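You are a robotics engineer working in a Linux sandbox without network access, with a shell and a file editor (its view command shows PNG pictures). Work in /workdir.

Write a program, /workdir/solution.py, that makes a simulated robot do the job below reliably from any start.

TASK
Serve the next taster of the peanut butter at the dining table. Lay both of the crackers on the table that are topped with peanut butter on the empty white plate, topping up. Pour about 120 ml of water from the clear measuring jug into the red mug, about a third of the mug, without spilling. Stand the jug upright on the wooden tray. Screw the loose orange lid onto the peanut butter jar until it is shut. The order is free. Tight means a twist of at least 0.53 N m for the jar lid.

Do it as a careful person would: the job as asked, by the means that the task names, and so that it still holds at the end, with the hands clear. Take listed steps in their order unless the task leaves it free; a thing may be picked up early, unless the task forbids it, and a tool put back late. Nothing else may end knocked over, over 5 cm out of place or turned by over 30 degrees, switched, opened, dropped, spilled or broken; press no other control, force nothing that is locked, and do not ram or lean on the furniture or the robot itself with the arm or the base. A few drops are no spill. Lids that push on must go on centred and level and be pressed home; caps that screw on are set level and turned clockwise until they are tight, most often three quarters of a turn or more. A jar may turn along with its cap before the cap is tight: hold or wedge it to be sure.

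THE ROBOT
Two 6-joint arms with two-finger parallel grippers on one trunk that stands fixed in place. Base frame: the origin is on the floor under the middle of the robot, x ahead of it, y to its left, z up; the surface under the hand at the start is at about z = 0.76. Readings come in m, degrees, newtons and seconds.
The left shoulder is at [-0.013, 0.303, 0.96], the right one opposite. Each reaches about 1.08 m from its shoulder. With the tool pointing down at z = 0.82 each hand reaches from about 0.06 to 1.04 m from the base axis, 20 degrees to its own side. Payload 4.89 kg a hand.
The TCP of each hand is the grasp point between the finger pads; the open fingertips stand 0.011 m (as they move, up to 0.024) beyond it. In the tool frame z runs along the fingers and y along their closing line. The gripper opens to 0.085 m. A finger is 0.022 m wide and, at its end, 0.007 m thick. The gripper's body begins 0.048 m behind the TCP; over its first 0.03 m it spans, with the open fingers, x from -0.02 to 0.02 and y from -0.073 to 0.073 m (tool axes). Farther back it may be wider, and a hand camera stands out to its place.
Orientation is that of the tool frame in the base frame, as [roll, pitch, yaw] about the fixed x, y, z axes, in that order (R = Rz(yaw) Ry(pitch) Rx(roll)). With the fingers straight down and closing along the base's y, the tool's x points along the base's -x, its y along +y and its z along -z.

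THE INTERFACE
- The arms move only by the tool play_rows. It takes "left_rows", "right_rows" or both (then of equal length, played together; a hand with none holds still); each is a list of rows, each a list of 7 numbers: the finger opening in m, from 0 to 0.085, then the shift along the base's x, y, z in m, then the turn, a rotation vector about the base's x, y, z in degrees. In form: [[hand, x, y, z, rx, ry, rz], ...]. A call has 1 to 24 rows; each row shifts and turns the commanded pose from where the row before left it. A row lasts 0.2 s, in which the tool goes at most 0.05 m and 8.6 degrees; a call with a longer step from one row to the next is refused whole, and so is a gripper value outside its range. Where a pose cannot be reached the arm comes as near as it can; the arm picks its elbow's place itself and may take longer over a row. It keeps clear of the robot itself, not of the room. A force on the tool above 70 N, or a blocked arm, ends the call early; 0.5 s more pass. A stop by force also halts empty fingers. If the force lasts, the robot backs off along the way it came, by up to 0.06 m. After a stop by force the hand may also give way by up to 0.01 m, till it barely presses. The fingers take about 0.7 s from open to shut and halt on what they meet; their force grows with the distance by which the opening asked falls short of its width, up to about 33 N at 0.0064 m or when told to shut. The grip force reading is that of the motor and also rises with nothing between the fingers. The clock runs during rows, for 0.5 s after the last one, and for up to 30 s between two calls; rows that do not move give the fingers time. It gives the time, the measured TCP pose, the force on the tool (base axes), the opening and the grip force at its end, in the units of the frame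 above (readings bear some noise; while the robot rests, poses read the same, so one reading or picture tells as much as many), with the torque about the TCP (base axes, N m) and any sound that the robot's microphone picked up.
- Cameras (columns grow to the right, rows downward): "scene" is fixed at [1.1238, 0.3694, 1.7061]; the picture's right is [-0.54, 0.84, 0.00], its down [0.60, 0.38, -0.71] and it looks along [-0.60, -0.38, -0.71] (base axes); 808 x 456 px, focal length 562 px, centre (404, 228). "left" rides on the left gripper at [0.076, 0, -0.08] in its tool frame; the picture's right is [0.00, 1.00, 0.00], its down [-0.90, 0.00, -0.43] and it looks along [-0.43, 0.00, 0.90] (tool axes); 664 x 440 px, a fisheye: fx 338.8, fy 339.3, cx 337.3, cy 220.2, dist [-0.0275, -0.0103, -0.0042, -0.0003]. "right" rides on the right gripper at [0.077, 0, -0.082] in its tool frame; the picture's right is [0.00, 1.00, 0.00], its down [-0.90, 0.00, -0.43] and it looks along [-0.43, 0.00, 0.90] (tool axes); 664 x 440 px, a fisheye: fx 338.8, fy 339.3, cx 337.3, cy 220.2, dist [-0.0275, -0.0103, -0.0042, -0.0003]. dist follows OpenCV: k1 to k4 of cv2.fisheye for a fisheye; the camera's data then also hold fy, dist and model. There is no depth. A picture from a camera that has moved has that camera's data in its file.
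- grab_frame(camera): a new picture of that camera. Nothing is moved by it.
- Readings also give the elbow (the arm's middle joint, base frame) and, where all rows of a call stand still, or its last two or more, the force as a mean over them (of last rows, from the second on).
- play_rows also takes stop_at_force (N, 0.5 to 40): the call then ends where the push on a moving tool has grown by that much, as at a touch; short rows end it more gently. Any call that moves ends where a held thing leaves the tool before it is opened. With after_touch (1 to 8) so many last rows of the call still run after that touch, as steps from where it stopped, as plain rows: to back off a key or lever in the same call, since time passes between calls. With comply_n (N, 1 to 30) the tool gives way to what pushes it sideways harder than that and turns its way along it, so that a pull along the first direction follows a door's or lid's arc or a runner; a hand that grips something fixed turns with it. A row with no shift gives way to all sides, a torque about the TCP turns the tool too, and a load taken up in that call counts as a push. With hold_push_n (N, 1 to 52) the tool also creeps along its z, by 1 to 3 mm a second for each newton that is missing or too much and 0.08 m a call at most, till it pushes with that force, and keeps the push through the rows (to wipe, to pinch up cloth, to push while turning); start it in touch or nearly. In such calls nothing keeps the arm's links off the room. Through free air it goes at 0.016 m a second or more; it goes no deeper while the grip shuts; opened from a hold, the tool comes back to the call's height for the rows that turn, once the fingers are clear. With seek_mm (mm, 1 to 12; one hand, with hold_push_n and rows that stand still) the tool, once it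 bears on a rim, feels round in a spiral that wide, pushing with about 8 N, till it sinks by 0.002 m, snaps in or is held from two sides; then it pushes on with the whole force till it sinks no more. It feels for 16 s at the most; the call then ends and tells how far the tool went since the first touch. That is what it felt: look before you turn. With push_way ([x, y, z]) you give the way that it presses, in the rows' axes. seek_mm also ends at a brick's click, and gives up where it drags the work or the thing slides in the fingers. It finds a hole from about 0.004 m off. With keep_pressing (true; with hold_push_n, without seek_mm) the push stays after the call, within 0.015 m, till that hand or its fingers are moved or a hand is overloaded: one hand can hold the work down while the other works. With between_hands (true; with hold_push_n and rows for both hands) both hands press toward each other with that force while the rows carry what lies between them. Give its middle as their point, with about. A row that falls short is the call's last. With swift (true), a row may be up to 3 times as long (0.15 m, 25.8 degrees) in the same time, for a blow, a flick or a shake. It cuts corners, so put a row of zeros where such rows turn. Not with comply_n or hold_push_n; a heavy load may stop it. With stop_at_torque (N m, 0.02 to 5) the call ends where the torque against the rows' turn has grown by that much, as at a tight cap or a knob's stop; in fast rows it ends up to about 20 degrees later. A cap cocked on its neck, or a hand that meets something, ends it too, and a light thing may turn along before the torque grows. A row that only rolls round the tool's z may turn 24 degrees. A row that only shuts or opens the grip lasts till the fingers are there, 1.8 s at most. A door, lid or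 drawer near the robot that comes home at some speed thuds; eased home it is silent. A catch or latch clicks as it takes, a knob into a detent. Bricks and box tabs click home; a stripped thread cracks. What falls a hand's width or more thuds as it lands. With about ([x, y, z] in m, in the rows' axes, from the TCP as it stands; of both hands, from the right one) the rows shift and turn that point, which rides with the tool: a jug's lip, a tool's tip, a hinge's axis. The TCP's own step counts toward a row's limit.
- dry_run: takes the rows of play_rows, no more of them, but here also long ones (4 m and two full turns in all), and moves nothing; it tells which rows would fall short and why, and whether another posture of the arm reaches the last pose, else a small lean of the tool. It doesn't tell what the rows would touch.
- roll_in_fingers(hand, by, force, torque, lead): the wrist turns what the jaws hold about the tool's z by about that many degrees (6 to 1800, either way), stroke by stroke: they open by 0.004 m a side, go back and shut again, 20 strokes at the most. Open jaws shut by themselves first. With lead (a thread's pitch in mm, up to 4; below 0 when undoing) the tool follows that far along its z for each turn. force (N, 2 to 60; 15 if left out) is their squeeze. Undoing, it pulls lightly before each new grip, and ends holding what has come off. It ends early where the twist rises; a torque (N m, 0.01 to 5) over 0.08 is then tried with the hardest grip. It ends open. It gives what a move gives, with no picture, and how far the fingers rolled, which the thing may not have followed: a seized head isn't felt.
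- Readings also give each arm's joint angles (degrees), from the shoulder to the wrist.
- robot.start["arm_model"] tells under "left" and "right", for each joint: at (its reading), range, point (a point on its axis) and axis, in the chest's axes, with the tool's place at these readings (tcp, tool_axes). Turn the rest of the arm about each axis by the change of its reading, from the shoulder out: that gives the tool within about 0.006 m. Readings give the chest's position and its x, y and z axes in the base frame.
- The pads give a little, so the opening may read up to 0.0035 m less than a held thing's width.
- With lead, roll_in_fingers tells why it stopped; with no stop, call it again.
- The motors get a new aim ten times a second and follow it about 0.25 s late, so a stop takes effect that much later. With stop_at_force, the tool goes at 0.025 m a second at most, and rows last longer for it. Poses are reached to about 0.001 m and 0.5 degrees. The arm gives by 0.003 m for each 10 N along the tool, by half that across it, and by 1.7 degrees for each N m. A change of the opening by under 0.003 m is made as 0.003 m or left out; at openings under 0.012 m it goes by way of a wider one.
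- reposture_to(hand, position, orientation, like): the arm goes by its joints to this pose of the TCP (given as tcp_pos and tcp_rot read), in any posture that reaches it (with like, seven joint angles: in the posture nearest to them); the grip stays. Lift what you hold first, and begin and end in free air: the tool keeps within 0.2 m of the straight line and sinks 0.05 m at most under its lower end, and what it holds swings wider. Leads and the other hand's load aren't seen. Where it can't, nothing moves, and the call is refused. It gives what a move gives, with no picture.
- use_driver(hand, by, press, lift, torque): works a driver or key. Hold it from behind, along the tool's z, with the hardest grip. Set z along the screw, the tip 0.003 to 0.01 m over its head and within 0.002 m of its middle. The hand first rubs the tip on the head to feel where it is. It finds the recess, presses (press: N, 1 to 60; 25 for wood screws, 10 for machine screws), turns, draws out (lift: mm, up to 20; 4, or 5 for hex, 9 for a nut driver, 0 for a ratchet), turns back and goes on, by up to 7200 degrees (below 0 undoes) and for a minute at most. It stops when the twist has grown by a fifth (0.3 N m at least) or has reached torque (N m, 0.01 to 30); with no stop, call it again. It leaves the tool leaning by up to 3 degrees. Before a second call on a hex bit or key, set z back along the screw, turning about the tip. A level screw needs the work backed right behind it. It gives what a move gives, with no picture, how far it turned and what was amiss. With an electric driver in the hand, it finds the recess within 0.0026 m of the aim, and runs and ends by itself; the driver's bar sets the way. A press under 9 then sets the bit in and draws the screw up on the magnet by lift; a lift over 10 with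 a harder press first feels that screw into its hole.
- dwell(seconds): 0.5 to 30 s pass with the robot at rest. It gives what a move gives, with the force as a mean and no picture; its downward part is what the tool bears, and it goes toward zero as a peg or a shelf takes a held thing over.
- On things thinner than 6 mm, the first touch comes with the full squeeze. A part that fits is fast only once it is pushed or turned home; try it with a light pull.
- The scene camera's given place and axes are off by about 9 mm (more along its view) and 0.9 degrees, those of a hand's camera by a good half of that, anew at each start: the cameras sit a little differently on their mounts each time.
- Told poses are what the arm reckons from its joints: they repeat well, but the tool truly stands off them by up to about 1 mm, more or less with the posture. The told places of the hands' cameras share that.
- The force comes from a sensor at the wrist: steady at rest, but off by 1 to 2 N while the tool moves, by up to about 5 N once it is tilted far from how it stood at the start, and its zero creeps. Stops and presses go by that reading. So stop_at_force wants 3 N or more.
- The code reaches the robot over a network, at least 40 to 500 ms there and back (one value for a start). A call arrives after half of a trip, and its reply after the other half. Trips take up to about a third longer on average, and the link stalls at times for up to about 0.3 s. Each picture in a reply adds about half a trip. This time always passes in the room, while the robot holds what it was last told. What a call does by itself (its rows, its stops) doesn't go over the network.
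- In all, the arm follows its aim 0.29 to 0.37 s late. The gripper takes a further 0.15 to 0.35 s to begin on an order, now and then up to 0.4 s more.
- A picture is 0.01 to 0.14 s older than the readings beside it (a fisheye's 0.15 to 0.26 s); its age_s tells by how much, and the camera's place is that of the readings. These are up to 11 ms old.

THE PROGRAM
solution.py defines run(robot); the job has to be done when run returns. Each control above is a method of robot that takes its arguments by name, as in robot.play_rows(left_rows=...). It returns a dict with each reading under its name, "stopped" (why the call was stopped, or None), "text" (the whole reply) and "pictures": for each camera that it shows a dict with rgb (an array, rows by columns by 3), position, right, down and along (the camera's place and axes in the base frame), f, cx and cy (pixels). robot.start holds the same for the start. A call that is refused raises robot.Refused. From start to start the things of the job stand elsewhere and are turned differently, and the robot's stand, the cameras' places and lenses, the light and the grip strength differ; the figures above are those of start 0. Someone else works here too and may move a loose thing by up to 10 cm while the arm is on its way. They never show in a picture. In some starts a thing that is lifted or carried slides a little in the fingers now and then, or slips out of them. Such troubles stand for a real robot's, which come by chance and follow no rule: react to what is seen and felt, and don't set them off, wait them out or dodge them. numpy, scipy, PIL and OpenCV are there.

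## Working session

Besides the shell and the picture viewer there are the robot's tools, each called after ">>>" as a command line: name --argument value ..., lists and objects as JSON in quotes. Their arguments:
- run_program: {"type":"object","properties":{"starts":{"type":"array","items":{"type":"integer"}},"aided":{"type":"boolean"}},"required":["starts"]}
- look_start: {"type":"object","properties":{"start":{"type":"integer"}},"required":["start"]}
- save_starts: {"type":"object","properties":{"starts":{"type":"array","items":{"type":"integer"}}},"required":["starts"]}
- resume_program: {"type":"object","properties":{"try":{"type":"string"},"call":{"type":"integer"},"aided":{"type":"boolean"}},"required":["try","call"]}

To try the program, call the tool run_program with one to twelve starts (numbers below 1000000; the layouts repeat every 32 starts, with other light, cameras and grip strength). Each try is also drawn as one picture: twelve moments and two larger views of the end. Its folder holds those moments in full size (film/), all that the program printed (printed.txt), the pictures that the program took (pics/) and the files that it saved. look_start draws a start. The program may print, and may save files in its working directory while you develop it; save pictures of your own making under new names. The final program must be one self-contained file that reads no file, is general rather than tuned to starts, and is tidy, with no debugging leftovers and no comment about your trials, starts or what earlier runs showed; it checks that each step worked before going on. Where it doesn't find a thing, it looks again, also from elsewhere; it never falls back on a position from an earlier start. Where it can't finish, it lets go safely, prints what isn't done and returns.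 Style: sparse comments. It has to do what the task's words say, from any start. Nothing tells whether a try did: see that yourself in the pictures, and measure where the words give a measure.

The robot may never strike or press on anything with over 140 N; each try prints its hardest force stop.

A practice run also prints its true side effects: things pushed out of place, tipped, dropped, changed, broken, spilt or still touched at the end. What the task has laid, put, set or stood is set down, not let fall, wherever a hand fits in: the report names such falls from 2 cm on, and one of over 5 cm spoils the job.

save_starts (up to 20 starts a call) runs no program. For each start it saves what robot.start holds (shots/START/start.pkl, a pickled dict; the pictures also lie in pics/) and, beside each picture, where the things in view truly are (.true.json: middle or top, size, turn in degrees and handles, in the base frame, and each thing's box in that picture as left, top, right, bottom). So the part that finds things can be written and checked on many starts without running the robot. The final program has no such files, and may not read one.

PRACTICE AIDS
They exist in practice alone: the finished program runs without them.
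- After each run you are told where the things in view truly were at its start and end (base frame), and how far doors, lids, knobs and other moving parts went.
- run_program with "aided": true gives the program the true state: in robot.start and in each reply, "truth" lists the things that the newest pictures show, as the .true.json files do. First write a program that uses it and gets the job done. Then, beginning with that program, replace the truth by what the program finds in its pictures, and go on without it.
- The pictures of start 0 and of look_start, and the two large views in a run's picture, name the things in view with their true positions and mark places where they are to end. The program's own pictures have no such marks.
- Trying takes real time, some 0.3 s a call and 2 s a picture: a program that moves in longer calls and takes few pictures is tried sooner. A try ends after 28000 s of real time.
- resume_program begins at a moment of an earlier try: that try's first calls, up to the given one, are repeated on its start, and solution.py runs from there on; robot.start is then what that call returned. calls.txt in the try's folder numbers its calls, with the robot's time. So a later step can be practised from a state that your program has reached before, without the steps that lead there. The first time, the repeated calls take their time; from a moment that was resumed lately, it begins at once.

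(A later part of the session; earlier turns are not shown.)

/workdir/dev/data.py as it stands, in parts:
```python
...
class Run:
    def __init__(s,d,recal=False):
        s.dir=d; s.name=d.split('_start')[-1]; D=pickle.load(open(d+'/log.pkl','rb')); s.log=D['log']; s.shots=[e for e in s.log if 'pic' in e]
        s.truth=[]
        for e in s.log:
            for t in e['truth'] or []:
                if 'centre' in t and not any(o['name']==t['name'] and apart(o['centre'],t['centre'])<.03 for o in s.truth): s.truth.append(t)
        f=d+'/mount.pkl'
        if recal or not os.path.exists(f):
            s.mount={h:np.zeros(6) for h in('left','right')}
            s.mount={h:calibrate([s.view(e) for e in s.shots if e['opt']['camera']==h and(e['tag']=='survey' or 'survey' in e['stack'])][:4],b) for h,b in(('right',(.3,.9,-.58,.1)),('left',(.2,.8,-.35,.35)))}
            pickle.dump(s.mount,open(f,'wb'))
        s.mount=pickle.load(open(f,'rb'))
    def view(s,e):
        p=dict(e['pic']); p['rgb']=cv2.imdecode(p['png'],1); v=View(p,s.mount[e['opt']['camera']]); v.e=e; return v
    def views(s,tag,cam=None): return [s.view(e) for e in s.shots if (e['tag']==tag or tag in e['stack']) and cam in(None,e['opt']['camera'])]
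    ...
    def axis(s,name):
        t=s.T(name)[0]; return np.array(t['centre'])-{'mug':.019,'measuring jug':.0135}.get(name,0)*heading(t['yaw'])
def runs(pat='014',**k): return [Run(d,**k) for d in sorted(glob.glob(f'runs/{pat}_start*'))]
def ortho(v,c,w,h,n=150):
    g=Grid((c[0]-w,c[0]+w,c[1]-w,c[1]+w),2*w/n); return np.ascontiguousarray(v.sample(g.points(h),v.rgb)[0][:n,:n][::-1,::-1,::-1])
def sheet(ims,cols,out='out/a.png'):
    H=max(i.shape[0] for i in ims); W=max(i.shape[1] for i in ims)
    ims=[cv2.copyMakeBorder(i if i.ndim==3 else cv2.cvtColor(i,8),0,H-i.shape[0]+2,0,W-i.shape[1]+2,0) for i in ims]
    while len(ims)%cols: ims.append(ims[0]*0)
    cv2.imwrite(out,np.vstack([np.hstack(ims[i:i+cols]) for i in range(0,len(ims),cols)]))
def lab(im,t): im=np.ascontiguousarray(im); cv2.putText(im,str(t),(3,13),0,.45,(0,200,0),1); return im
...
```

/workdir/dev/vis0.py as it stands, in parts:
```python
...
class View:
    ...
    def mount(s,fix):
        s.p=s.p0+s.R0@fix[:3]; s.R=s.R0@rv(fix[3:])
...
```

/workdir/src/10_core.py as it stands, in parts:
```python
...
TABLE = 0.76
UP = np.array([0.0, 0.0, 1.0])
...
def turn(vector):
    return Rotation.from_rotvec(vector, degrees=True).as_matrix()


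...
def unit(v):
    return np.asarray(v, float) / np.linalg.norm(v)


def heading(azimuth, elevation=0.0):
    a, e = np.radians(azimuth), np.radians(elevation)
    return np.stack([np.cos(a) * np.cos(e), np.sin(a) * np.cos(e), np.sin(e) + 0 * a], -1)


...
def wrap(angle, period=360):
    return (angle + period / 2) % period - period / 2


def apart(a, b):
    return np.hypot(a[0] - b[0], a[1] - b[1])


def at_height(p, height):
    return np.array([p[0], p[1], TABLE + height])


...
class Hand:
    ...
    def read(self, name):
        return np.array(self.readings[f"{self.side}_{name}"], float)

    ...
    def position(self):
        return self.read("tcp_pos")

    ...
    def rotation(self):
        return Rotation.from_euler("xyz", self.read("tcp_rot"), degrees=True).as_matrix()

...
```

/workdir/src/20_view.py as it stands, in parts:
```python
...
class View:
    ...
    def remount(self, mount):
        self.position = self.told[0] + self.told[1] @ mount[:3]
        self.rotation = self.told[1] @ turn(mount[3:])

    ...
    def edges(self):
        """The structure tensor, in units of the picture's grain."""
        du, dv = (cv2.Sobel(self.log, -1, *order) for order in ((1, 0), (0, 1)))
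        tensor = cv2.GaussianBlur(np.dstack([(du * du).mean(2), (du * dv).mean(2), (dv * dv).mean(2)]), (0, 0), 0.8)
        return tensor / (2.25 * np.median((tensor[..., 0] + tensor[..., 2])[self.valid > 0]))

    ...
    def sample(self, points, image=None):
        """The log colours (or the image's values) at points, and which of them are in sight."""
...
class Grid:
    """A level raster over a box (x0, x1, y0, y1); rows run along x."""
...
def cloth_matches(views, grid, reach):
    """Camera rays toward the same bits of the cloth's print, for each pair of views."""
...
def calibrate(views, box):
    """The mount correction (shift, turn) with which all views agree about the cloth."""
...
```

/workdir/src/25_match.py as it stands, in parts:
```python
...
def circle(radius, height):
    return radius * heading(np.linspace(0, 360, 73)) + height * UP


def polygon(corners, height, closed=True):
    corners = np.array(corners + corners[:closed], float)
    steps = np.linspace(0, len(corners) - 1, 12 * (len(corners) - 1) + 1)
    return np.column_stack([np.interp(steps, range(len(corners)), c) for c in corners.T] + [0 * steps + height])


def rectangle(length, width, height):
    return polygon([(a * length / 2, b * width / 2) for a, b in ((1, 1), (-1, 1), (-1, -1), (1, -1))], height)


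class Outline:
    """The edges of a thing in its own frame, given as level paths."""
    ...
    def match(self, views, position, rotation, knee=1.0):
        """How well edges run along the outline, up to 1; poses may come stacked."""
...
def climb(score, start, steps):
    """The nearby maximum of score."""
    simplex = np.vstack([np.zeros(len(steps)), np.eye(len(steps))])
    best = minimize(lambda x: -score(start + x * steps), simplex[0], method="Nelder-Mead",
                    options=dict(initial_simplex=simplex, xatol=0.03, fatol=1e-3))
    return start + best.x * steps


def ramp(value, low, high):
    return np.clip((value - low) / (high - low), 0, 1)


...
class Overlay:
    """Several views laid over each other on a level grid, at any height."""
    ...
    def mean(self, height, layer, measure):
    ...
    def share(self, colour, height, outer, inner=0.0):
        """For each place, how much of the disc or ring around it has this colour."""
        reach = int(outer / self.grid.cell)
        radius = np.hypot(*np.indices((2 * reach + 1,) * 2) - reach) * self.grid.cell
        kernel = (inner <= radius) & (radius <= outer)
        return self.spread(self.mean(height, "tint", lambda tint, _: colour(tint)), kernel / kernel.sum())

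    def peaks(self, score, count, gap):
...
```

View /workdir/out/a.png

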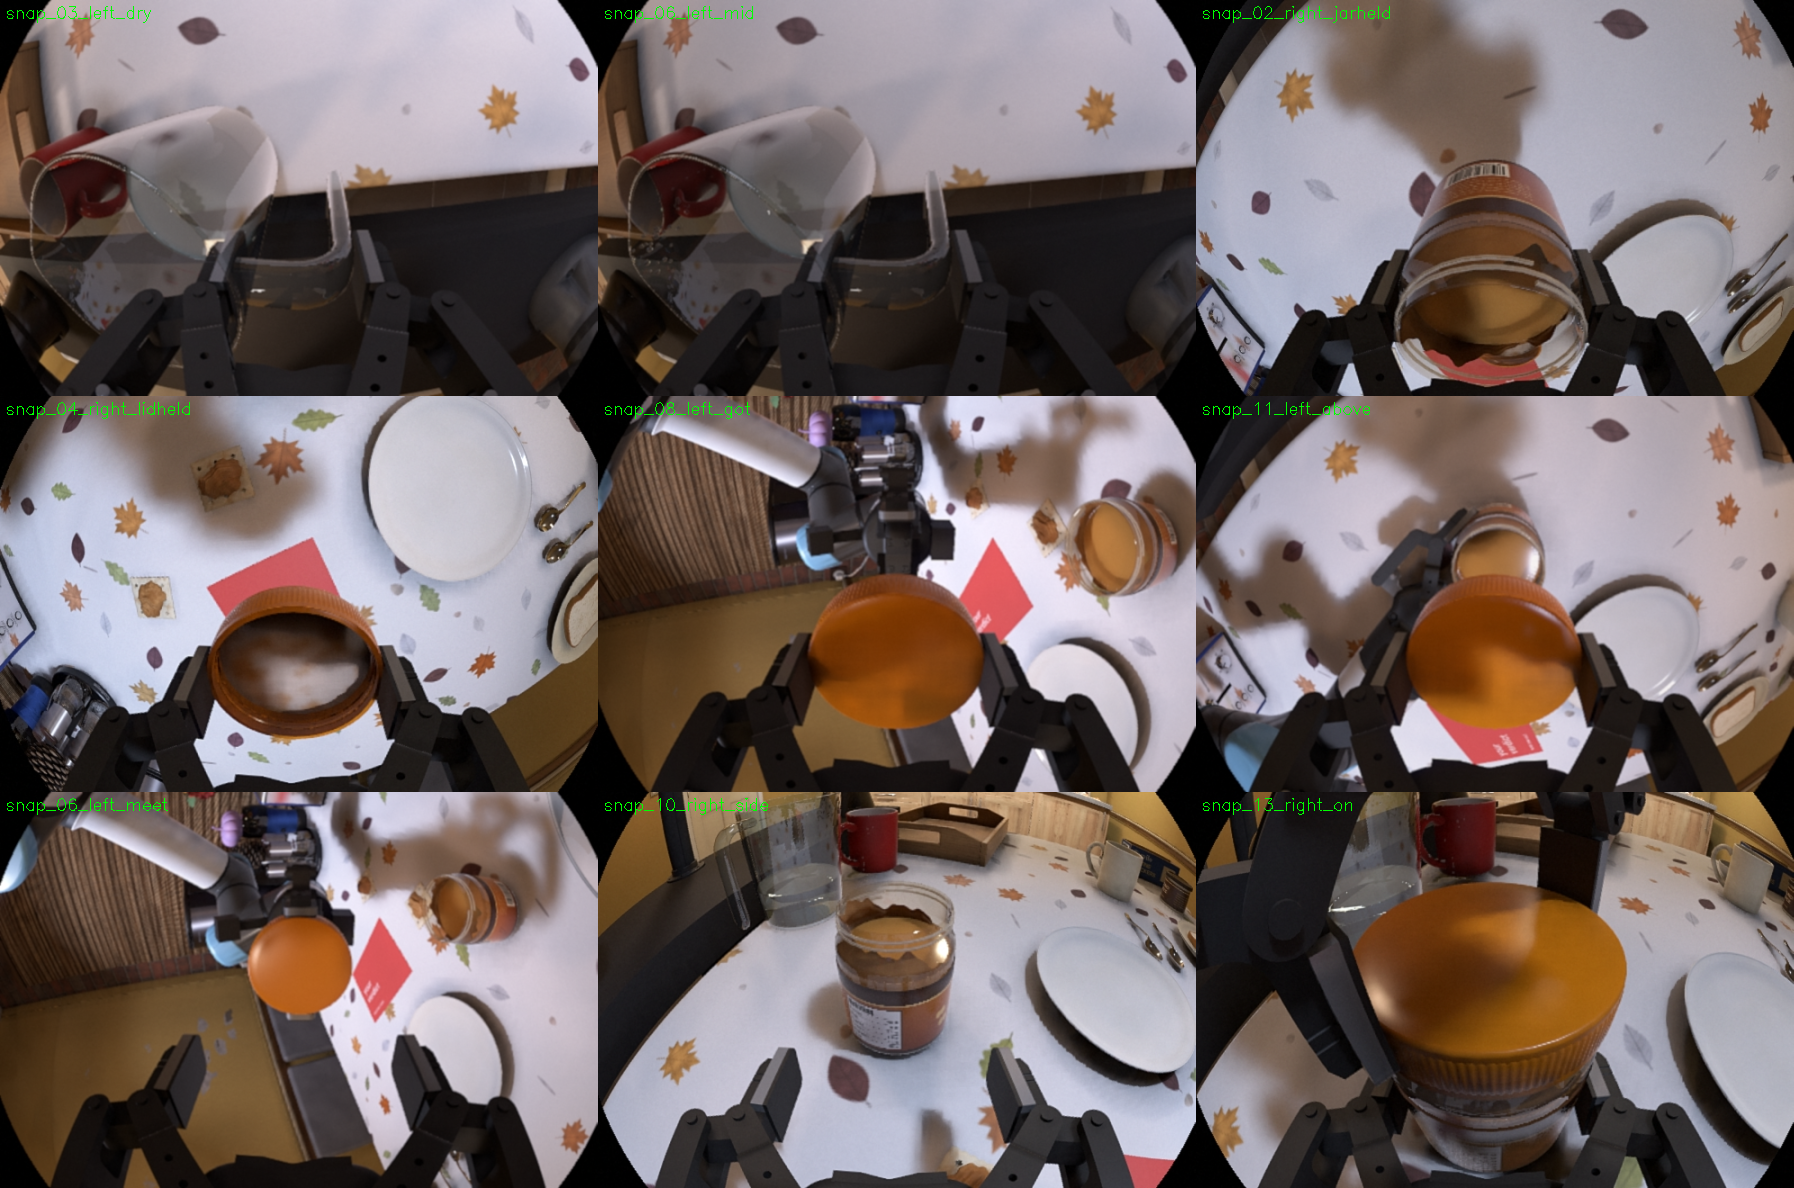

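```bash
cd /workdir; cat > src/30_find.py <<'E'


# ---------------------------------------------------------------- things

def around(place, reach):
    return place[0] - reach, place[0] + reach, place[1] - reach, place[1] + reach


class Thing:
    """Something on the table. Its position is the middle of its foot."""
    period = 0      # the turn after which it looks the same, 0 if round
    knee = 4.0      # how strong an edge must be to count in full
    sure = 0.7      # the least rating that is believed

    def __init__(self, position, yaw=0.0):
        self.position, self.yaw = position, yaw

    @property
    def post(self):
        return *self.position[:2], self.radius, TABLE + self.top

    @classmethod
    def find(cls, views, box, count=1, away_from=()):
        """The most likely things of this kind whose middles lie in the box."""
        pad = cls.radius + 0.02
        overlay = Overlay(views, np.add(box, [-pad, pad, -pad, pad]), cls.cell)
        rating, x, y = cls.rate(overlay), overlay.grid.x, overlay.grid.y
        rating[(x < box[0]) | (x > box[1]) | (y < box[2]) | (y > box[3])] = 0
        for place in away_from:
            rating[np.hypot(x - place[0], y - place[1]) < cls.radius] = 0
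        return [cls(place).fit(views) for value, place in overlay.peaks(rating, count, cls.radius) if value > cls.sure]

    def fit(self, views):
        def score(x):
            return self.outline.match(views, at_height(x, 0), turn(x[2] * UP), self.knee)

        x = np.r_[self.position[:2], 0]
        if self.period:
            yaws = np.arange(0, self.period, 2.0)
            x[2] = yaws[self.outline.match(views, self.position, turn(yaws[:, None] * UP), self.knee).argmax()]
        x = climb(score, x, np.array([0.002, 0.002, 2.0]))
        self.position, self.yaw = at_height(x, 0), x[2] if self.period else 0.0
        return self


class Cracker(Thing):
    name, radius, top, period, cell = "cracker", 0.038, 0.016, 90, 0.0015
    zone, sure, knee = (0.35, 0.9, -0.68, 0.0), 0.22, 2.0
    edge = rectangle(0.053, 0.053, 0.003)
    outline = Outline(edge)

    @classmethod
    def rate(cls, overlay):
        square = np.max([overlay.edges(cls.edge, yaw) for yaw in range(0, 90, 6)], 0)
        topping = overlay.share(tan, 0.01, 0.015) - overlay.share(tan, 0.004, 0.036, 0.026)
        return square * ramp(topping, 0, 0.6)


class Lid(Thing):
    name, radius, top, cell = "lid", 0.0365, 0.018, 0.002
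    zone, sure = (0.3, 0.92, -0.55, 0.1), 0.45
    outline = Outline(circle(0.035, 0.018), circle(0.035, 0.003))

    @staticmethod
    def rate(overlay):
        return overlay.edges(circle(0.0355, 0.018)) * ramp(overlay.share(tan, 0.018, 0.036, 0.031), 0.1, 0.45)


class Jar(Thing):
    name, radius, top, cell = "jar", 0.036, 0.1, 0.002
    zone, sure = (0.3, 0.98, -0.65, 0.05), 0.35
    outline = Outline(circle(0.0317, 0.095), circle(0.0313, 0.084), circle(0.0348, 0.073))

    @staticmethod
    def rate(overlay):
        rings = (overlay.edges(circle(0.0317, 0.095)) + overlay.edges(circle(0.0348, 0.073))) / 2
        return rings * ramp(overlay.share(tan, 0.08, 0.022) - overlay.share(tan, 0.08, 0.07, 0.05), 0.1, 0.5)


class Plate(Thing):
    name, radius, top, cell = "plate", 0.1, 0.02, 0.002
    zone, sure, knee = (0.45, 0.87, -0.3, 0.2), 0.25, 1.0
    outline = Outline(circle(0.0995, 0.018))

    @staticmethod
    def rate(overlay):
        return overlay.edges(circle(0.0995, 0.018)) * ramp(overlay.share(tan, 0.015, 0.08), 0.4, 0.2)


class Mug(Thing):
    name, radius, top, cell = "red mug", 0.075, 0.095, 0.002
    zone, sure = (0.18, 0.65, -0.2, 0.35), 0.45
    outline = Outline(circle(0.0375, 0.0935))

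    @staticmethod
    def rate(overlay):
        colour = ramp(overlay.share(red, 0.07, 0.06, 0.036), 0.01, 0.05) * ramp(overlay.share(tan, 0.08, 0.022), 0.5, 0.3)
        return overlay.edges(circle(0.0375, 0.0935)) * colour


class Jug(Thing):
    """Its yaw is that of the spout."""
    name, radius, top, period, cell = "jug", 0.06, 0.145, 360, 0.002
    zone, sure, knee = (0.2, 0.62, -0.5, 0.1), 0.3, 1.0
    lip = np.array([0.0715, 0, 0.145])
    rim = circle(0.0585, 0.146) + 0.012 * heading(np.linspace(0, 360, 73)) * np.exp(
        -(wrap(np.linspace(0, 360, 73)) / 17) ** 2)[:, None]
    outline = Outline(rim, *(polygon([(-0.064, y), (-0.087, y)], 0.135, closed=False) for y in (-0.0112, 0.0112)))

    @staticmethod
    def bore(height):
        return 0.0472 + 0.068 * height

    @classmethod
    def rate(cls, overlay):
        water = np.max([overlay.edges(circle(cls.bore(h), h)) for h in np.arange(0.035, 0.1, 0.007)], 0)
        return np.sqrt(np.maximum(water, 0) * np.maximum(overlay.edges(circle(0.0585, 0.146)), 0))


class Tray(Thing):
    name, radius, top, period, cell = "tray", 0.2, 0.062, 180, 0.004
    zone, sure, knee = (0.2, 0.62, 0.15, 0.62), 0.25, 1.0
    edge = rectangle(0.33, 0.24, 0.04)
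    outline = Outline(edge)

    @classmethod
    def rate(cls, overlay):
        sides = np.max([overlay.edges(cls.edge, yaw) for yaw in range(0, 180, 3)], 0)
        return sides * ramp(overlay.share(tan, 0.01, 0.1), 0.3, 0.6)
E
sed -i "s/'measuring jug':.0135/'measuring jug':.015/" dev/data.py
cat >> dev/data.py <<'E'
NAMES={Cracker:'topped cracker',Lid:'jar lid',Jar:'peanut butter jar',Plate:'snack plate',Mug:'mug',Jug:'measuring jug',Tray:'wooden tray'}
def tpose(K,t):
    c=np.array(t['centre'])-{'mug':.019,'measuring jug':.015}.get(t['name'],0)*heading(t['yaw']); return c,t['yaw']+180*(K is Jug)
def report(K,V,box,truths):
    """best true and best false rating, and fit error"""
    pad=K.radius+.02; o=Overlay(V,np.add(box,[-pad,pad,-pad,pad]),K.cell); S=K.rate(o); x,y=o.grid.x,o.grid.y
    S[(x<box[0])|(x>box[1])|(y<box[2])|(y>box[3])]=0; pk=o.peaks(S,4,K.radius); T=[tpose(K,t) for t in truths]; s=''
    for c,yaw in T:
        if not(box[0]<c[0]<box[1] and box[2]<c[1]<box[3]): continue
        m=[(a,p) for a,p in pk if apart(p,c)<.025 and a>0]
        if not m: s+='MISS '; continue
        f=K(m[0][1]).fit(V); d=(f.position-c)*1e3; s+=f'{m[0][0]:.2f}({d[0]:.0f},{d[1]:.0f}'+(f',{wrap(f.yaw-yaw,K.period):.0f}°' if K.period else '')+') '
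    fa=[(a,p) for a,p in pk if all(apart(p,c)>=.025 for c,_ in T)]
    return s+(f'f{fa[0][0]:.2f}'+(f'@{fa[0][1][:2].round(2)}' if fa[0][0]>K.sure else '') if fa else '')
E
cat > /tmp/a.py <<'E'
exec(open('dev/data.py').read())
RS=runs()
for K,tag in((Cracker,'cracker'),(Lid,'lid'),(Jar,'jar'),(Plate,'plate'),(Mug,'mug'),(Jug,'jug'),(Tray,'')):
    print(K.name,K.sure)
    for r in RS:
        T=r.T(NAMES[K]); s=f'{r.name} survey {report(K,r.views("survey"),K.zone,T):42s}'
        V=r.views(tag) if tag else []
        if K is Jug: s+=' | all '+report(K,V,around(tpose(K,T[0])[0],.12),T); V=V[:3]
        for k,v in enumerate(V):
            t=T[k if K is Cracker else 0]; s+=' | '+report(K,[v],around(tpose(K,t)[0],.12),T)
        print(s)
E
time python3 /tmp/a.py
```

```text
cracker 0.22
33 survey 0.63(-2,1,-1°) 0.59(-1,-1,-1°) f0.20       | 0.49(0,2,-1°) f0.16 | 0.56(1,1,-2°) f0.08
34 survey 0.46(4,-4,3°) 0.44(-1,-4,3°) f0.17         | 0.35(-3,1,2°) 0.36(-8,-1,2°) f0.12 | 0.55(1,1,2°) 0.42(-4,1,3°) f0.09
37 survey 0.32(4,-0,3°) 0.42(2,1,3°) f0.11           | 0.59(-3,1,1°) 0.60(-6,0,3°) f0.09 | 0.22(-0,-2,2°) 0.54(-1,-2,1°) f0.29@[ 0.53 -0.35]
38 survey 0.56(-6,1,-0°) 0.50(-1,-0,1°) f0.14        | 0.45(1,-0,0°) f0.32@[ 0.68 -0.41] | 0.52(1,-0,-1°) f0.07
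40 survey 0.55(-4,0,-1°) 0.58(-3,0,-1°) f0.13        | 0.38(1,-1,-0°) f0.03 | 0.56(1,0,-1°) f0.07
42 survey 0.59(-1,5,-1°) 0.54(0,2,-1°) f0.19         | 0.49(-1,2,-2°) 0.55(1,-0,-1°) f0.11 | 0.58(-3,5,-1°) 0.47(-2,3,-0°) f0.13
45 survey 0.45(1,-1,2°) 0.37(1,-2,1°) f0.16          | 0.24(-0,-2,0°) f0.08 | 0.54(-1,-1,1°) f0.05
46 survey 0.43(-3,2,2°) 0.51(-2,-1,0°) f0.10         | 0.40(1,0,1°) 0.46(1,-1,-0°) f0.04 | 0.39(-1,3,1°) 0.47(-1,0,-1°) f0.08
55 survey 0.55(-4,3,-1°) 0.53(0,3,-1°) f0.16         | 0.44(1,5,-1°) f0.10 | 0.49(3,3,-1°) f0.06
56 survey 0.51(1,3,-0°) 0.46(2,2,1°) f0.15           | 0.44(-0,2,1°) 0.17(-3,6,5°) f0.09 | 0.48(-4,0,2°) 0.47(-1,0,0°) f0.21
59 survey 0.25(-2,2,-37°) 0.52(-1,0,-1°) f0.20       | 0.37(-1,1,-1°) f0.13 | 0.57(-0,1,-1°) f0.10
63 survey 0.56(-0,3,-0°) 0.58(0,1,-1°) f0.15         | 0.51(0,1,1°) f0.16 | 0.55(0,0,0°) f0.10
lid 0.45
33 survey 0.87(-1,-1) f0.32                          | 0.75(2,-1) f0.09
34 survey 0.87(0,-1) f0.36                           | 0.73(-3,-4) f0.11
37 survey 0.85(-4,-0) f0.06                          | 0.77(-2,-3) f0.02
38 survey 0.74(0,-1) f0.14                           | 0.77(2,-1) f0.07
40 survey 0.80(0,-2) f0.25                           | 0.76(3,-2) f0.04
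42 survey 0.84(-1,3) f0.32                           | 0.73(-2,3) f0.21
45 survey 0.77(-1,-0) f0.11                          | 0.76(-0,-1) f0.08
46 survey 0.85(-1,-2) f0.13                          | 0.73(0,1) f0.03
55 survey 0.87(-0,1) f0.06                           | 0.78(4,1) f0.12
56 survey 0.86(-1,2) f0.19                           | 0.76(0,0) f0.07
59 survey 0.89(-2,-0) f0.33                          | 0.77(-1,0) f0.14
63 survey 0.88(-0,2) f0.12                           | 0.77(0,0) f0.13
jar 0.35
33 survey 0.70(-3,-6) f0.19                          | 0.68(0,2) f0.01 | 0.68(3,-1) f0.08
34 survey 0.76(6,0) f0.16                            | 0.67(-2,-4) f0.03 | 0.66(-3,0) f0.02
37 survey 0.63(-2,9) f0.10                           | 0.68(-2,-2) f0.08 | 0.68(-3,0) f0.02
38 survey 0.68(-4,-0) f0.13                          | 0.70(-1,1) f0.09 | 0.69(1,-2) f0.04
40 survey 0.56(-10,-7) f0.11                         | 0.69(1,0) f0.02 | 0.68(2,-2) f0.01
42 survey 0.71(-5,6) f0.20                           | 0.63(-1,3) f0.19 | 0.69(1,1) f0.03
45 survey 0.58(2,1) f0.20                            | 0.66(-1,-1) f0.01 | 0.69(0,-0) f0.01
46 survey 0.65(-2,-2) f0.24                          | 0.66(-1,1) f0.01 | 0.67(1,-0) f0.05
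55 survey 0.51(-9,-0) f0.21                          | 0.68(-0,4) f0.02 | 0.71(4,0) f0.00
56 survey 0.68(-2,2) f0.17                           | 0.65(-1,-1) f0.04 | 0.66(0,1) f0.03
59 survey 0.67(-2,-0) f0.15                          | 0.67(-1,2) f0.23 | 0.68(1,2) f0.02
63 survey 0.62(-3,2) f0.18                           | 0.71(-0,-0) f0.15 | 0.71(1,-1) f0.02
plate 0.25
33 survey 0.63(2,-3) f0.17                           | 0.36(3,2) f0.08
34 survey 0.54(-5,-2) f0.29@[0.86 0.07]              | 0.35(3,-4) f0.08
37 survey 0.54(-7,2) f0.26@[ 0.71 -0.22]             | 0.35(-4,-2) f0.11
38 survey 0.51(1,-2) f0.19                           | 0.39(-1,1) f0.10
40 survey 0.51(-5,-8) f0.24                          | 0.34(2,1) f0.07
42 survey 0.54(2,1) f0.27@[0.85 0.13]                | 0.24(-2,4) f0.07
45 survey 0.54(-2,-2) f0.24                          | 0.29(0,-1) f0.07
46 survey 0.52(4,-3) f0.25@[ 0.8  -0.13]            
55 survey 0.54(2,-2) f0.27@[0.87 0.15]               | 0.42(-2,5) f0.08
56 survey 0.56(-1,1) f0.24                           | 0.21(1,-1) f0.08
59 survey 0.65(0,-1) f0.26@[ 0.71 -0.27]             | 0.38(-0,2) f0.07
63 survey 0.64(-0,1) f0.26@[ 0.71 -0.22]             | 0.37(1,-1) f0.11
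red mug 0.45
33 survey 0.77(-2,-0) f0.18                          | 0.68(-2,0) f0.17 | 0.75(-2,-0) f0.20
34 survey 0.70(-0,2) f0.16                           | 0.72(3,2) f0.12 | 0.37(1,1) f0.06
37 survey 0.69(-1,0) f0.17                           | 0.65(1,-2) f0.21 | 0.61(-1,1) f0.12
38 survey 0.84(3,-3) f0.16                           | 0.62(-5,-0) f0.15 | 0.73(0,-4) f0.13
40 survey 0.83(4,0) f0.19                            | 0.52(2,-2) f0.06 | 0.74(-2,2) f0.14
42 survey 0.83(2,1) f0.20                            | 0.70(0,1) f0.12 | 0.48(1,-1) f0.07
45 survey 0.80(-0,3) f0.14                           | 0.66(1,-1) f0.12 | 0.27(-2,3) f0.04
46 survey 0.80(-0,-1) f0.14                          | 0.29(-0,-2) f0.06 | 0.73(-1,-1) f0.13
55 survey 0.74(-1,2) f0.16                           | 0.70(-1,-0) f0.20 | 0.73(-2,0) f0.20
56 survey 0.82(-3,-0) f0.14                          | 0.69(-2,0) f0.17 | 0.73(-3,1) f0.17
59 survey 0.83(0,-1) f0.14                           | 0.43(3,-2) f0.04 | 0.72(-0,-2) f0.12
63 survey 0.82(-1,-1) f0.16                          | 0.58(-1,-2) f0.10 | 0.73(-1,-1) f0.13
jug 0.3
33 survey 0.44(1,5,-0°) f0.17                        | all 0.55(2,0,-0°) f0.12 | 0.52(1,-2,1°) f0.16 | 0.44(2,1,-1°) f0.13 | 0.41(-1,-1,1°) f0.16
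34 survey 0.43(3,-13,4°) f0.16                       | all 0.59(2,1,-0°) f0.11 | 0.54(2,-2,-1°) f0.15 | 0.53(3,1,1°) f0.11 | 0.48(-1,3,-3°) f0.19
37 survey 0.59(-2,-3,1°) f0.18                       | all 0.60(0,0,-2°) f0.09 | 0.54(1,-3,-2°) f0.13 | 0.52(2,-2,-2°) f0.14 | 0.49(-0,0,-1°) f0.15
38 survey 0.51(5,1,0°) f0.24                         | all 0.49(0,0,3°) f0.10 | 0.56(-1,1,2°) f0.14 | 0.49(-1,-2,2°) f0.11 | 0.49(2,-4,2°) f0.15
40 survey 0.42(-6,1,-8°) f0.19                       | all 0.49(1,-0,-2°) f0.14 | 0.56(-1,-2,-4°) f0.14 | 0.57(2,1,-3°) f0.11 | 0.52(-4,5,-3°) f0.18
42 survey 0.53(4,1,0°) f0.20                         | all 0.63(2,-1,1°) f0.16 | 0.56(1,-0,0°) f0.15 | 0.50(1,-0,0°) f0.12 | 0.51(2,-2,2°) f0.17
45 survey 0.41(2,-1,2°) f0.15                        | all 0.40(2,-2,-4°) f0.10 | 0.48(-0,-2,-61°) f0.11 | 0.45(3,2,-2°) f0.17 | 0.43(-1,3,-2°) f0.13
46 survey 0.57(1,1,-0°) f0.22                        | all 0.59(0,1,0°) f0.09 | 0.57(2,-2,0°) f0.10 | 0.49(0,1,1°) f0.16 | 0.50(-1,2,0°) f0.14
55 survey 0.58(-1,11,2°) f0.19                       | all 0.60(-1,0,-1°) f0.12 | 0.54(-0,-3,-1°) f0.18 | 0.48(1,-1,0°) f0.14 | 0.49(-2,2,1°) f0.19
56 survey 0.30(3,-0,1°) f0.16                        | all 0.56(1,-0,-1°) f0.10 | 0.53(0,-1,-1°) f0.15 | 0.45(1,0,-1°) f0.11 | 0.41(-0,0,3°) f0.12
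59 survey 0.64(0,2,0°) f0.24                         | all 0.62(-1,-2,-1°) f0.12 | 0.55(-1,-2,-1°) f0.14 | 0.54(0,-2,-1°) f0.19 | 0.52(-1,-2,-1°) f0.14
63 survey 0.61(2,-0,0°) f0.16                        | all 0.59(-2,-1,-1°) f0.09 | 0.51(1,2,2°) f0.14 | 0.48(-0,-2,-0°) f0.13 | 0.52(-2,1,-1°) f0.16
tray 0.25
33 survey 0.64(-4,7,-0°) f0.08                      
34 survey 0.63(9,10,-1°) f0.17                      
37 survey 0.68(8,-5,-1°) f0.07                      
38 survey 0.55(-20,2,2°) f0.06                      
40 survey 0.60(5,-1,-1°) f0.05                      
42 survey 0.50(3,-3,1°) f0.02                       
45 survey 0.44(10,6,-3°) f0.01                      
46 survey 0.37(9,6,-0°) f0.14                       
55 survey 0.49(6,7,-0°) f0.02                       
56 survey 0.51(-3,13,-0°) f0.04                     
59 survey 0.56(6,7,0°) f0.04                        
63 survey MISS f0.42@[0.48 0.39]                    
real	1m36.361s
user	1m35.959s
sys	0m3.016s
```

```bash
cd /workdir; cat > /tmp/a.py <<'E'
exec(open('dev/data.py').read())
for r in runs():
    if r.name not in('33','34','37','42','55','63'): continue
    for cam,box in(('right',(.3,.9,-.58,.1)),('left',(.2,.8,-.35,.35))):
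        V=r.views('survey',cam); g=Grid(box,.001); M=cloth_matches(V,g,4)
        res=[]
        for i,j,a,b in M:
            f=lambda v,ray:(v.position+(v.rotation@ray)*(TABLE-v.position[2])/(v.rotation@ray)[2])[:2]
            res.append(np.linalg.norm(f(V[i],a)-f(V[j],b))*1e3)
        pairs={}
        for i,j,a,b in M: pairs[(i,j)]=pairs.get((i,j),0)+1
        m=r.mount[cam]; print(r.name,cam,(m*[1e3,1e3,1e3,1,1,1]).round(2),len(M),np.percentile(res,[50,90]).round(2),pairs)
        A=[r.view(e) for e in r.shots if e['opt']['camera']==cam and e['tag']!='plate']
        for v in A: v.remount(np.zeros(6))
        m=calibrate(A,box); print('      all ',(m*[1e3,1e3,1e3,1,1,1]).round(2))
E
time python3 /tmp/a.py
```

```text
33 right [ 7.47  5.24  1.02 -0.09 -0.39  1.36] 270 [0.41 2.3 ] {(1, 0): 46, (2, 0): 65, (2, 1): 34, (3, 0): 49, (3, 1): 29, (3, 2): 47}
      all  [ 3.    5.33 -0.52 -0.06  0.24  0.1 ]
33 left [ 1.24 -4.   -2.94  0.26  0.13 -0.56] 207 [0.21 1.12] {(1, 0): 30, (2, 0): 34, (2, 1): 35, (3, 0): 32, (3, 1): 34, (3, 2): 42}
      all  [ 1.44 -3.67 -1.43  0.3   0.09 -0.48]
34 right [-6.6   3.02 -2.72 -0.3   0.76 -1.31] 301 [0.68 2.81] {(1, 0): 48, (2, 0): 72, (2, 1): 35, (3, 0): 56, (3, 1): 40, (3, 2): 50}
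      all  [-0.16  3.41 -3.9  -0.23 -0.16  0.75]
34 left [  7.5   -1.75 -10.5    0.71  -0.47   0.19] 224 [0.35 1.15] {(1, 0): 30, (2, 0): 43, (2, 1): 42, (3, 0): 31, (3, 1): 34, (3, 2): 44}
      all  [  6.05  -2.09 -10.17   0.68  -0.3   -0.32]
37 right [-3.71 -5.88 -5.43 -0.87  0.69 -1.59] 282 [0.36 2.59] {(1, 0): 53, (2, 0): 58, (2, 1): 33, (3, 0): 45, (3, 1): 36, (3, 2): 57}
      all  [ 1.4  -6.1  -4.18 -0.89 -0.02 -0.12]
37 left [-3.91  6.12 -8.36  0.1   0.56  0.68] 206 [0.38 1.36] {(1, 0): 22, (2, 0): 36, (2, 1): 39, (3, 0): 34, (3, 1): 32, (3, 2): 43}
      all  [-6.26  5.6  -7.94  0.05  0.87 -0.02]
42 right [ 2.32 -1.33  8.73 -0.34 -0.44  1.14] 210 [0.46 2.83] {(1, 0): 37, (2, 0): 57, (2, 1): 21, (3, 0): 35, (3, 1): 30, (3, 2): 30}
      all  [-1.03 -2.05  4.65 -0.44  0.06 -0.14]
42 left [-5.52 -2.55  4.61  0.11  0.14 -0.01] 212 [0.32 1.33] {(1, 0): 24, (2, 0): 27, (2, 1): 42, (3, 0): 32, (3, 1): 37, (3, 2): 50}
      all  [-4.31 -2.78  2.72  0.09 -0.04  0.35]
55 right [10.89 -4.79  4.55  0.37 -1.02  1.97] 264 [0.34 2.63] {(1, 0): 56, (2, 0): 69, (2, 1): 29, (3, 0): 38, (3, 1): 37, (3, 2): 35}
      all  [ 3.75 -5.43  3.15  0.32 -0.06  0.17]
55 left [ 7.33 -3.47  0.94 -0.07 -0.39 -0.36] 196 [0.38 1.55] {(1, 0): 23, (2, 0): 29, (2, 1): 39, (3, 0): 35, (3, 1): 24, (3, 2): 46}
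      all  [ 5.68 -3.96 -0.45 -0.11 -0.18 -0.67]
63 right [-0.39  3.02 -3.76 -0.95 -0.31  0.16] 274 [0.56 2.12] {(1, 0): 53, (2, 0): 62, (2, 1): 37, (3, 0): 42, (3, 1): 32, (3, 2): 48}
      all  [-0.52  1.76 -6.26 -1.1  -0.31  0.15]
63 left [ 2.11  4.01  2.66 -0.4  -0.17 -0.02] 219 [0.25 1.99] {(1, 0): 35, (2, 0): 33, (2, 1): 45, (3, 0): 34, (3, 1): 26, (3, 2): 46}
      all  [ 2.92  3.76  2.58 -0.43 -0.29  0.16]
real	0m33.837s
user	0m35.728s
sys	0m1.230s
```

```bash
cd /workdir; python3 - <<'E'
s=open('dev/data.py').read()
s=s.replace("""if e['opt']['camera']==h and(e['tag']=='survey' or 'survey' in e['stack'])][:4],b)""","""if e['opt']['camera']==h and(e['tag'] not in('','plate') or 'survey' in e['stack'])],b)""")
open('dev/data.py','w').write(s)
E
rm runs/014*/mount.pkl
cat > /tmp/a.py <<'E'
exec(open('dev/data.py').read())
RS=runs()
for K,tag in((Cracker,'cracker'),(Lid,'lid'),(Jar,'jar'),(Plate,'plate'),(Mug,'mug'),(Jug,'jug')):
  for knee in(1,4,16):
    K.knee=knee; E=[]; E2=[]
    for r in RS:
        T=r.T(NAMES[K]); V=r.views(tag)
        for k,v in enumerate(V):
            c,yaw=tpose(K,T[k if K is Cracker else 0]); f=K(at_height(c,0)+[.001,-.001,0]).fit([v]); d=(f.position-c)*1e3
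            cam=unit((v.position-c)*[1,1,0]); E.append((d@cam,d@np.cross(UP,cam),wrap(f.yaw-yaw,K.period) if K.period else 0))
        if len(V)>1 and K is not Cracker:
            f=K(at_height(c,0)).fit(V); E2.append((*((f.position-c)*1e3)[:2],wrap(f.yaw-yaw,K.period) if K.period else 0))
    E=np.array(E); print(K.name,knee,'mean',E.mean(0).round(1),'sd',E.std(0).round(1),'max',abs(E).max(0).round(1),*(('multi sd',np.std(E2,0).round(1),np.abs(E2).max(0).round(1)) if E2 else ()))
E
time python3 /tmp/a.py
```

```text
cracker 1 mean [0.7 0.2 0.2] sd [0.9 0.7 0.5] max [2.6 1.3 1.3]
cracker 4 mean [0.8 0.2 0.2] sd [0.9 0.7 0.6] max [2.6 1.6 1.3]
cracker 16 mean [0.6 0.2 0.3] sd [1.1 0.7 0.7] max [2.6 1.6 1.5]
lid 1 mean [0.8 0.  0. ] sd [0.9 0.9 0. ] max [2.5 1.6 0. ]
lid 4 mean [ 0.7 -0.1  0. ] sd [0.9 0.8 0. ] max [2.6 1.7 0. ]
lid 16 mean [0.6 0.1 0. ] sd [0.8 1.  0. ] max [2.4 1.9 0. ]
jar 1 mean [0.6 0.1 0. ] sd [0.9 1.  0. ] max [2.4 2.3 0. ] multi sd [0.9 0.7 0. ] [1.8 1.7 0. ]
jar 4 mean [0.7 0.1 0. ] sd [0.9 1.  0. ] max [2.3 2.2 0. ] multi sd [0.8 0.7 0. ] [1.7 1.5 0. ]
jar 16 mean [0.9 0.  0. ] sd [0.8 1.  0. ] max [2.4 2.2 0. ] multi sd [1.  0.8 0. ] [1.8 1.4 0. ]
plate 1 mean [ 0.4 -0.3  0. ] sd [0.9 1.  0. ] max [1.8 2.3 0. ]
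plate 4 mean [ 0.4 -0.2  0. ] sd [0.9 1.1 0. ] max [1.9 2.8 0. ]
plate 16 mean [ 0.4 -0.2  0. ] sd [0.8 1.1 0. ] max [1.6 3.2 0. ]
red mug 1 mean [0.7 0.4 0. ] sd [1.5 1.  0. ] max [3.1 2.1 0. ] multi sd [1.1 1.  0. ] [2.3 2.8 0. ]
red mug 4 mean [0.5 0.3 0. ] sd [1.6 0.9 0. ] max [3.1 2.  0. ] multi sd [1. 1. 0.] [2.3 2.9 0. ]
red mug 16 mean [0.3 0.4 0. ] sd [1.8 0.9 0. ] max [3.3 2.2 0. ] multi sd [1. 1. 0.] [2.3 3.  0. ]
jug 1 mean [-0.1 -0.2  0.3] sd [1.1 1.2 1.1] max [3.3 2.4 2.5] multi sd [0.6 1.2 1. ] [1.9 1.8 2.3]
jug 4 mean [ 0.1 -0.2  0.7] sd [ 1.   1.2 28.3] max [  3.2   2.4 146.3] multi sd [0.8 1.2 0.9] [1.8 1.9 2. ]
jug 16 mean [ 0.2 -0.  -4. ] sd [ 1.   1.1 45.3] max [  2.9   2.3 154.9] multi sd [1.  1.3 0.7] [1.8 1.9 1.6]
real	1m17.023s
user	1m20.627s
sys	0m2.224s
```

```bash
cd /workdir; python3 - <<'E'
import re
s=open('src/30_find.py').read()
s=s.replace("    knee = 4.0      # how strong an edge must be to count in full\n","").replace(", self.knee)",")")
s=re.sub(r"zone, sure, knee = (\(.*?\)), ([\d.]+), [\d.]+",r"zone, sure = \1, \2",s)
open('src/30_find.py','w').write(s)
E
cat > /tmp/a.py <<'E'
exec(open('dev/data.py').read())
RS=runs()
D=heading(np.arange(0,360,3.))
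def step(V,c,r,h,rim,top,ch,d=.0012):
    tot=0;n=0
    for v in V:
        P=at_height(c,h)+r*D
        k=(TABLE+top-P[0,2])/(v.position[2]-P[0,2]); vis=np.linalg.norm((P+(v.position-P)*k-c)[:,:2],axis=1)<rim
        (a,s),(b,_)=v.sample((P+d*D)[None],v.tint),v.sample((P-d*D)[None],v.tint)
        g=np.clip((a-b)[0]@ch,-.25,.25); m=vis&s[0]; tot+=g[m].sum(); n+=m.sum()
    return tot/max(n,1)
ims=[]
for r in RS:
    V=r.views('jug'); c,yaw=tpose(Jug,r.T('measuring jug')[0]); c=Jug(at_height(c,0)).fit(V).position; s=r.name
    hs=np.arange(.035,.1,.001)
    h0=hs[np.argmax([Outline(circle(Jug.bore(h),h)).match(V,c,np.eye(3)) for h in hs])]
    for name,sc in(('edge',lambda W,x:Outline(circle(x[0],x[1])).match(W,c,np.eye(3),8)),('step',lambda W,x:step(W,c,x[0],x[1],.056,.145,np.array([1,1,0])))):
        s+=f' | {name}'
        for W in(V,V[::2],V[1::2]):
            x=climb(lambda x:sc(W,x),np.array([Jug.bore(h0),h0]),np.array([.0005,.002])); s+=f' {x[1]*1e3:.1f}({(x[0]-Jug.bore(x[1]))*1e3:+.1f})'
        s+=f' {sc(W,x):.2f}'
    print(s); ims+=[ortho(v,c,.07,x[1],200) for v in V]
sheet(ims[:32],8)
E
time python3 /tmp/a.py
```

```text
33 | edge 53.5(+1.3) 54.5(+0.9) 51.5(+2.0) 0.55 | step 56.8(+0.5) 52.9(+2.0) 57.4(+0.2) 0.21
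34 | edge 54.5(+1.2) 53.3(+1.5) 55.8(+0.8) 0.60 | step 57.0(+0.7) 58.8(-0.1) 56.9(+0.8) 0.18
37 | edge 55.6(+0.9) 55.1(+1.1) 56.0(+0.8) 0.60 | step 56.1(+0.8) 57.7(+0.2) 56.9(+0.3) 0.20
38 | edge 57.9(-0.2) 58.5(-0.7) 57.6(-0.0) 0.51 | step 57.2(+0.4) 54.3(+1.6) 58.1(+0.1) 0.21
40 | edge 55.6(+0.7) 55.1(+1.2) 60.9(-1.8) 0.67 | step 54.9(+1.5) 56.9(+0.5) 52.1(+2.9) 0.16
42 | edge 55.9(+0.6) 52.9(+1.7) 57.1(+0.2) 0.71 | step 55.7(+1.0) 55.4(+1.1) 56.1(+0.8) 0.21
45 | edge 57.4(-0.1) 57.3(+0.1) 57.1(-0.3) 0.57 | step 55.6(+1.1) 56.6(+0.5) 54.6(+1.8) 0.15
46 | edge 56.8(+0.2) 57.2(-0.1) 56.5(+0.4) 0.51 | step 56.3(+0.6) 53.1(+1.9) 57.1(+0.1) 0.20
55 | edge 55.9(+0.7) 56.6(+0.5) 54.7(+1.2) 0.56 | step 56.2(+0.8) 57.3(+0.3) 55.3(+1.3) 0.17
56 | edge 58.4(-0.5) 58.2(-0.4) 58.8(-0.9) 0.45 | step 56.9(+0.4) 56.2(+0.7) 57.8(+0.2) 0.18
59 | edge 55.9(+0.7) 55.4(+1.2) 57.0(-0.2) 0.62 | step 55.7(+1.2) 56.5(+0.8) 54.8(+1.8) 0.16
63 | edge 58.2(-0.5) 56.0(+0.7) 58.6(-0.8) 0.56 | step 55.7(+0.9) 56.3(+0.7) 55.3(+1.0) 0.19
real	0m4.271s
user	0m4.224s
sys	0m0.148s
```

View /workdir/out/a.png

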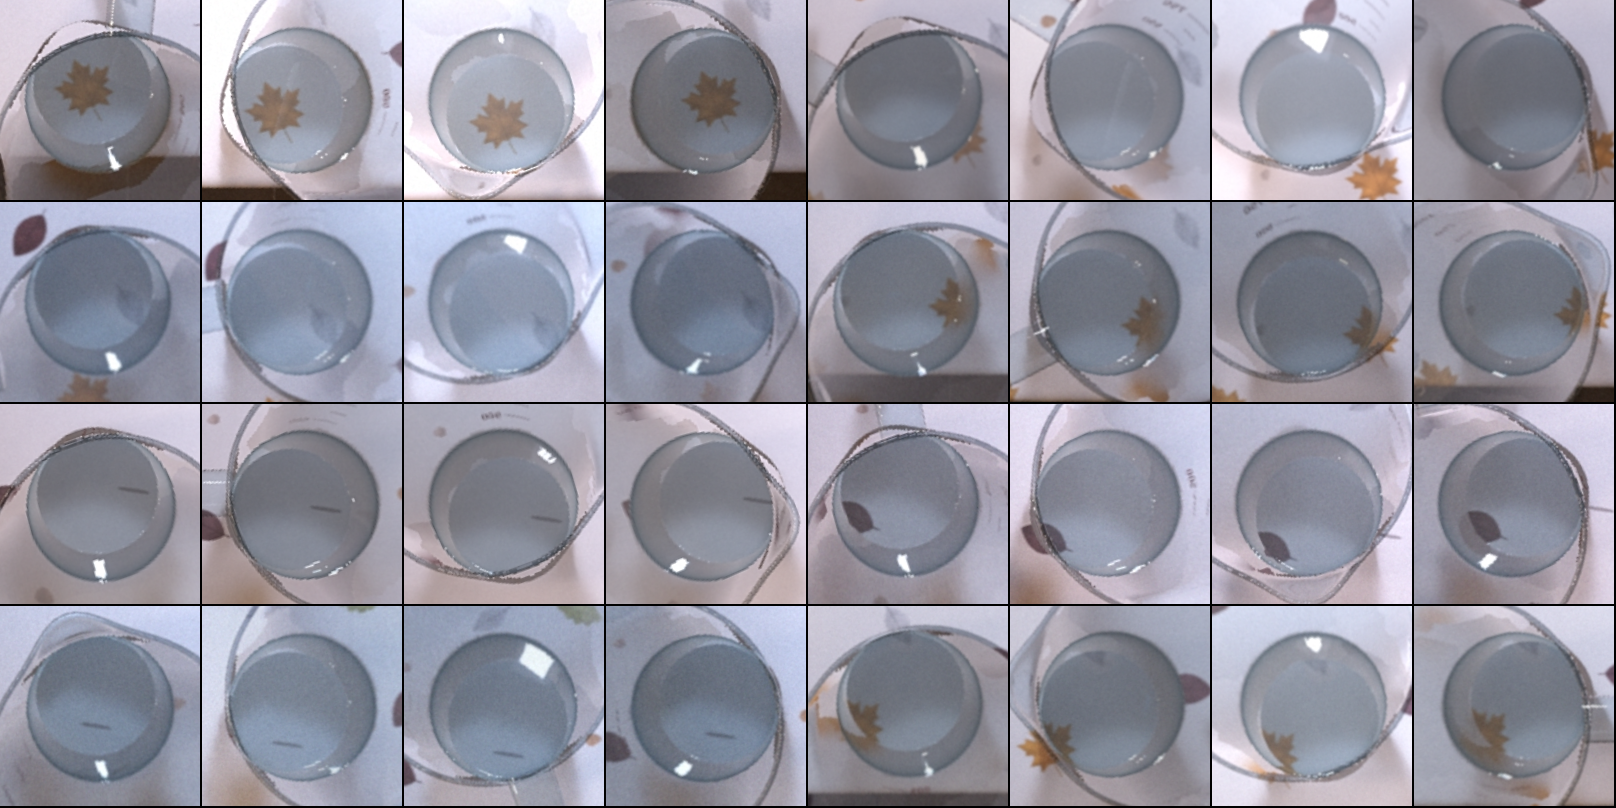

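```bash
cd /workdir; cat > /tmp/a.py <<'E'
exec(open('dev/data.py').read())
ims=[]
for r in runs():
    o=Overlay(r.views('survey','right'),(.15,1.05,-.9,-.3),.003)
    m=o.mean(0,'tint',lambda t,v:ramp(t[...,0],-1.0,-1.4)); 
    rgb=np.dstack([o.mean(0,'rgb',lambda t,v:t[...,k].astype(float)) for k in(2,1,0)]).astype(np.uint8)
    im=np.hstack([rgb,cv2.cvtColor((m*255).astype(np.uint8),8)])
    for t in r.truth:
        if t['name'] in('toaster','pine cone','mini pumpkin','coffee carafe','brew button'):
            p=((np.array(t['centre'][:2])-o.grid.corner)/.003).astype(int); cv2.circle(im,(int(p[1])+rgb.shape[1],int(p[0])),3,(0,0,255),-1)
            if r.name=='46' : print(t)
    ims.append(lab(im[::-1,::-1],r.name))
sheet(ims,4)
E
time python3 /tmp/a.py
```

```text
{'name': 'mini pumpkin', 'centre': [0.54, -0.578, 0.957], 'size': [0.109, 0.109, 0.07], 'yaw': -160.0, 'tilt': 0, 'foot_top_z': [0.922, 0.992]}
{'name': 'pine cone', 'centre': [0.779, -0.559, 0.943], 'size': [0.08, 0.08, 0.093], 'yaw': -160.0, 'tilt': 0, 'foot_top_z': [0.897, 0.99]}
{'name': 'brew button', 'centre': [0.97, -0.512, 1.02], 'handles': [[0.969, -0.51, 1.02]], 'moves': 'slides', 'axis': [0.24, -0.97, 0.0], 'now': -0.0, 'shut_open': [0.0, 0.002]}
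{'name': 'toaster', 'centre': [0.538, -0.651, 0.841], 'size': [0.174, 0.264, 0.162], 'yaw': 172.0, 'tilt': 0, 'foot_top_z': [0.76, 0.922]}
real	0m2.846s
user	0m2.524s
sys	0m0.147s
```

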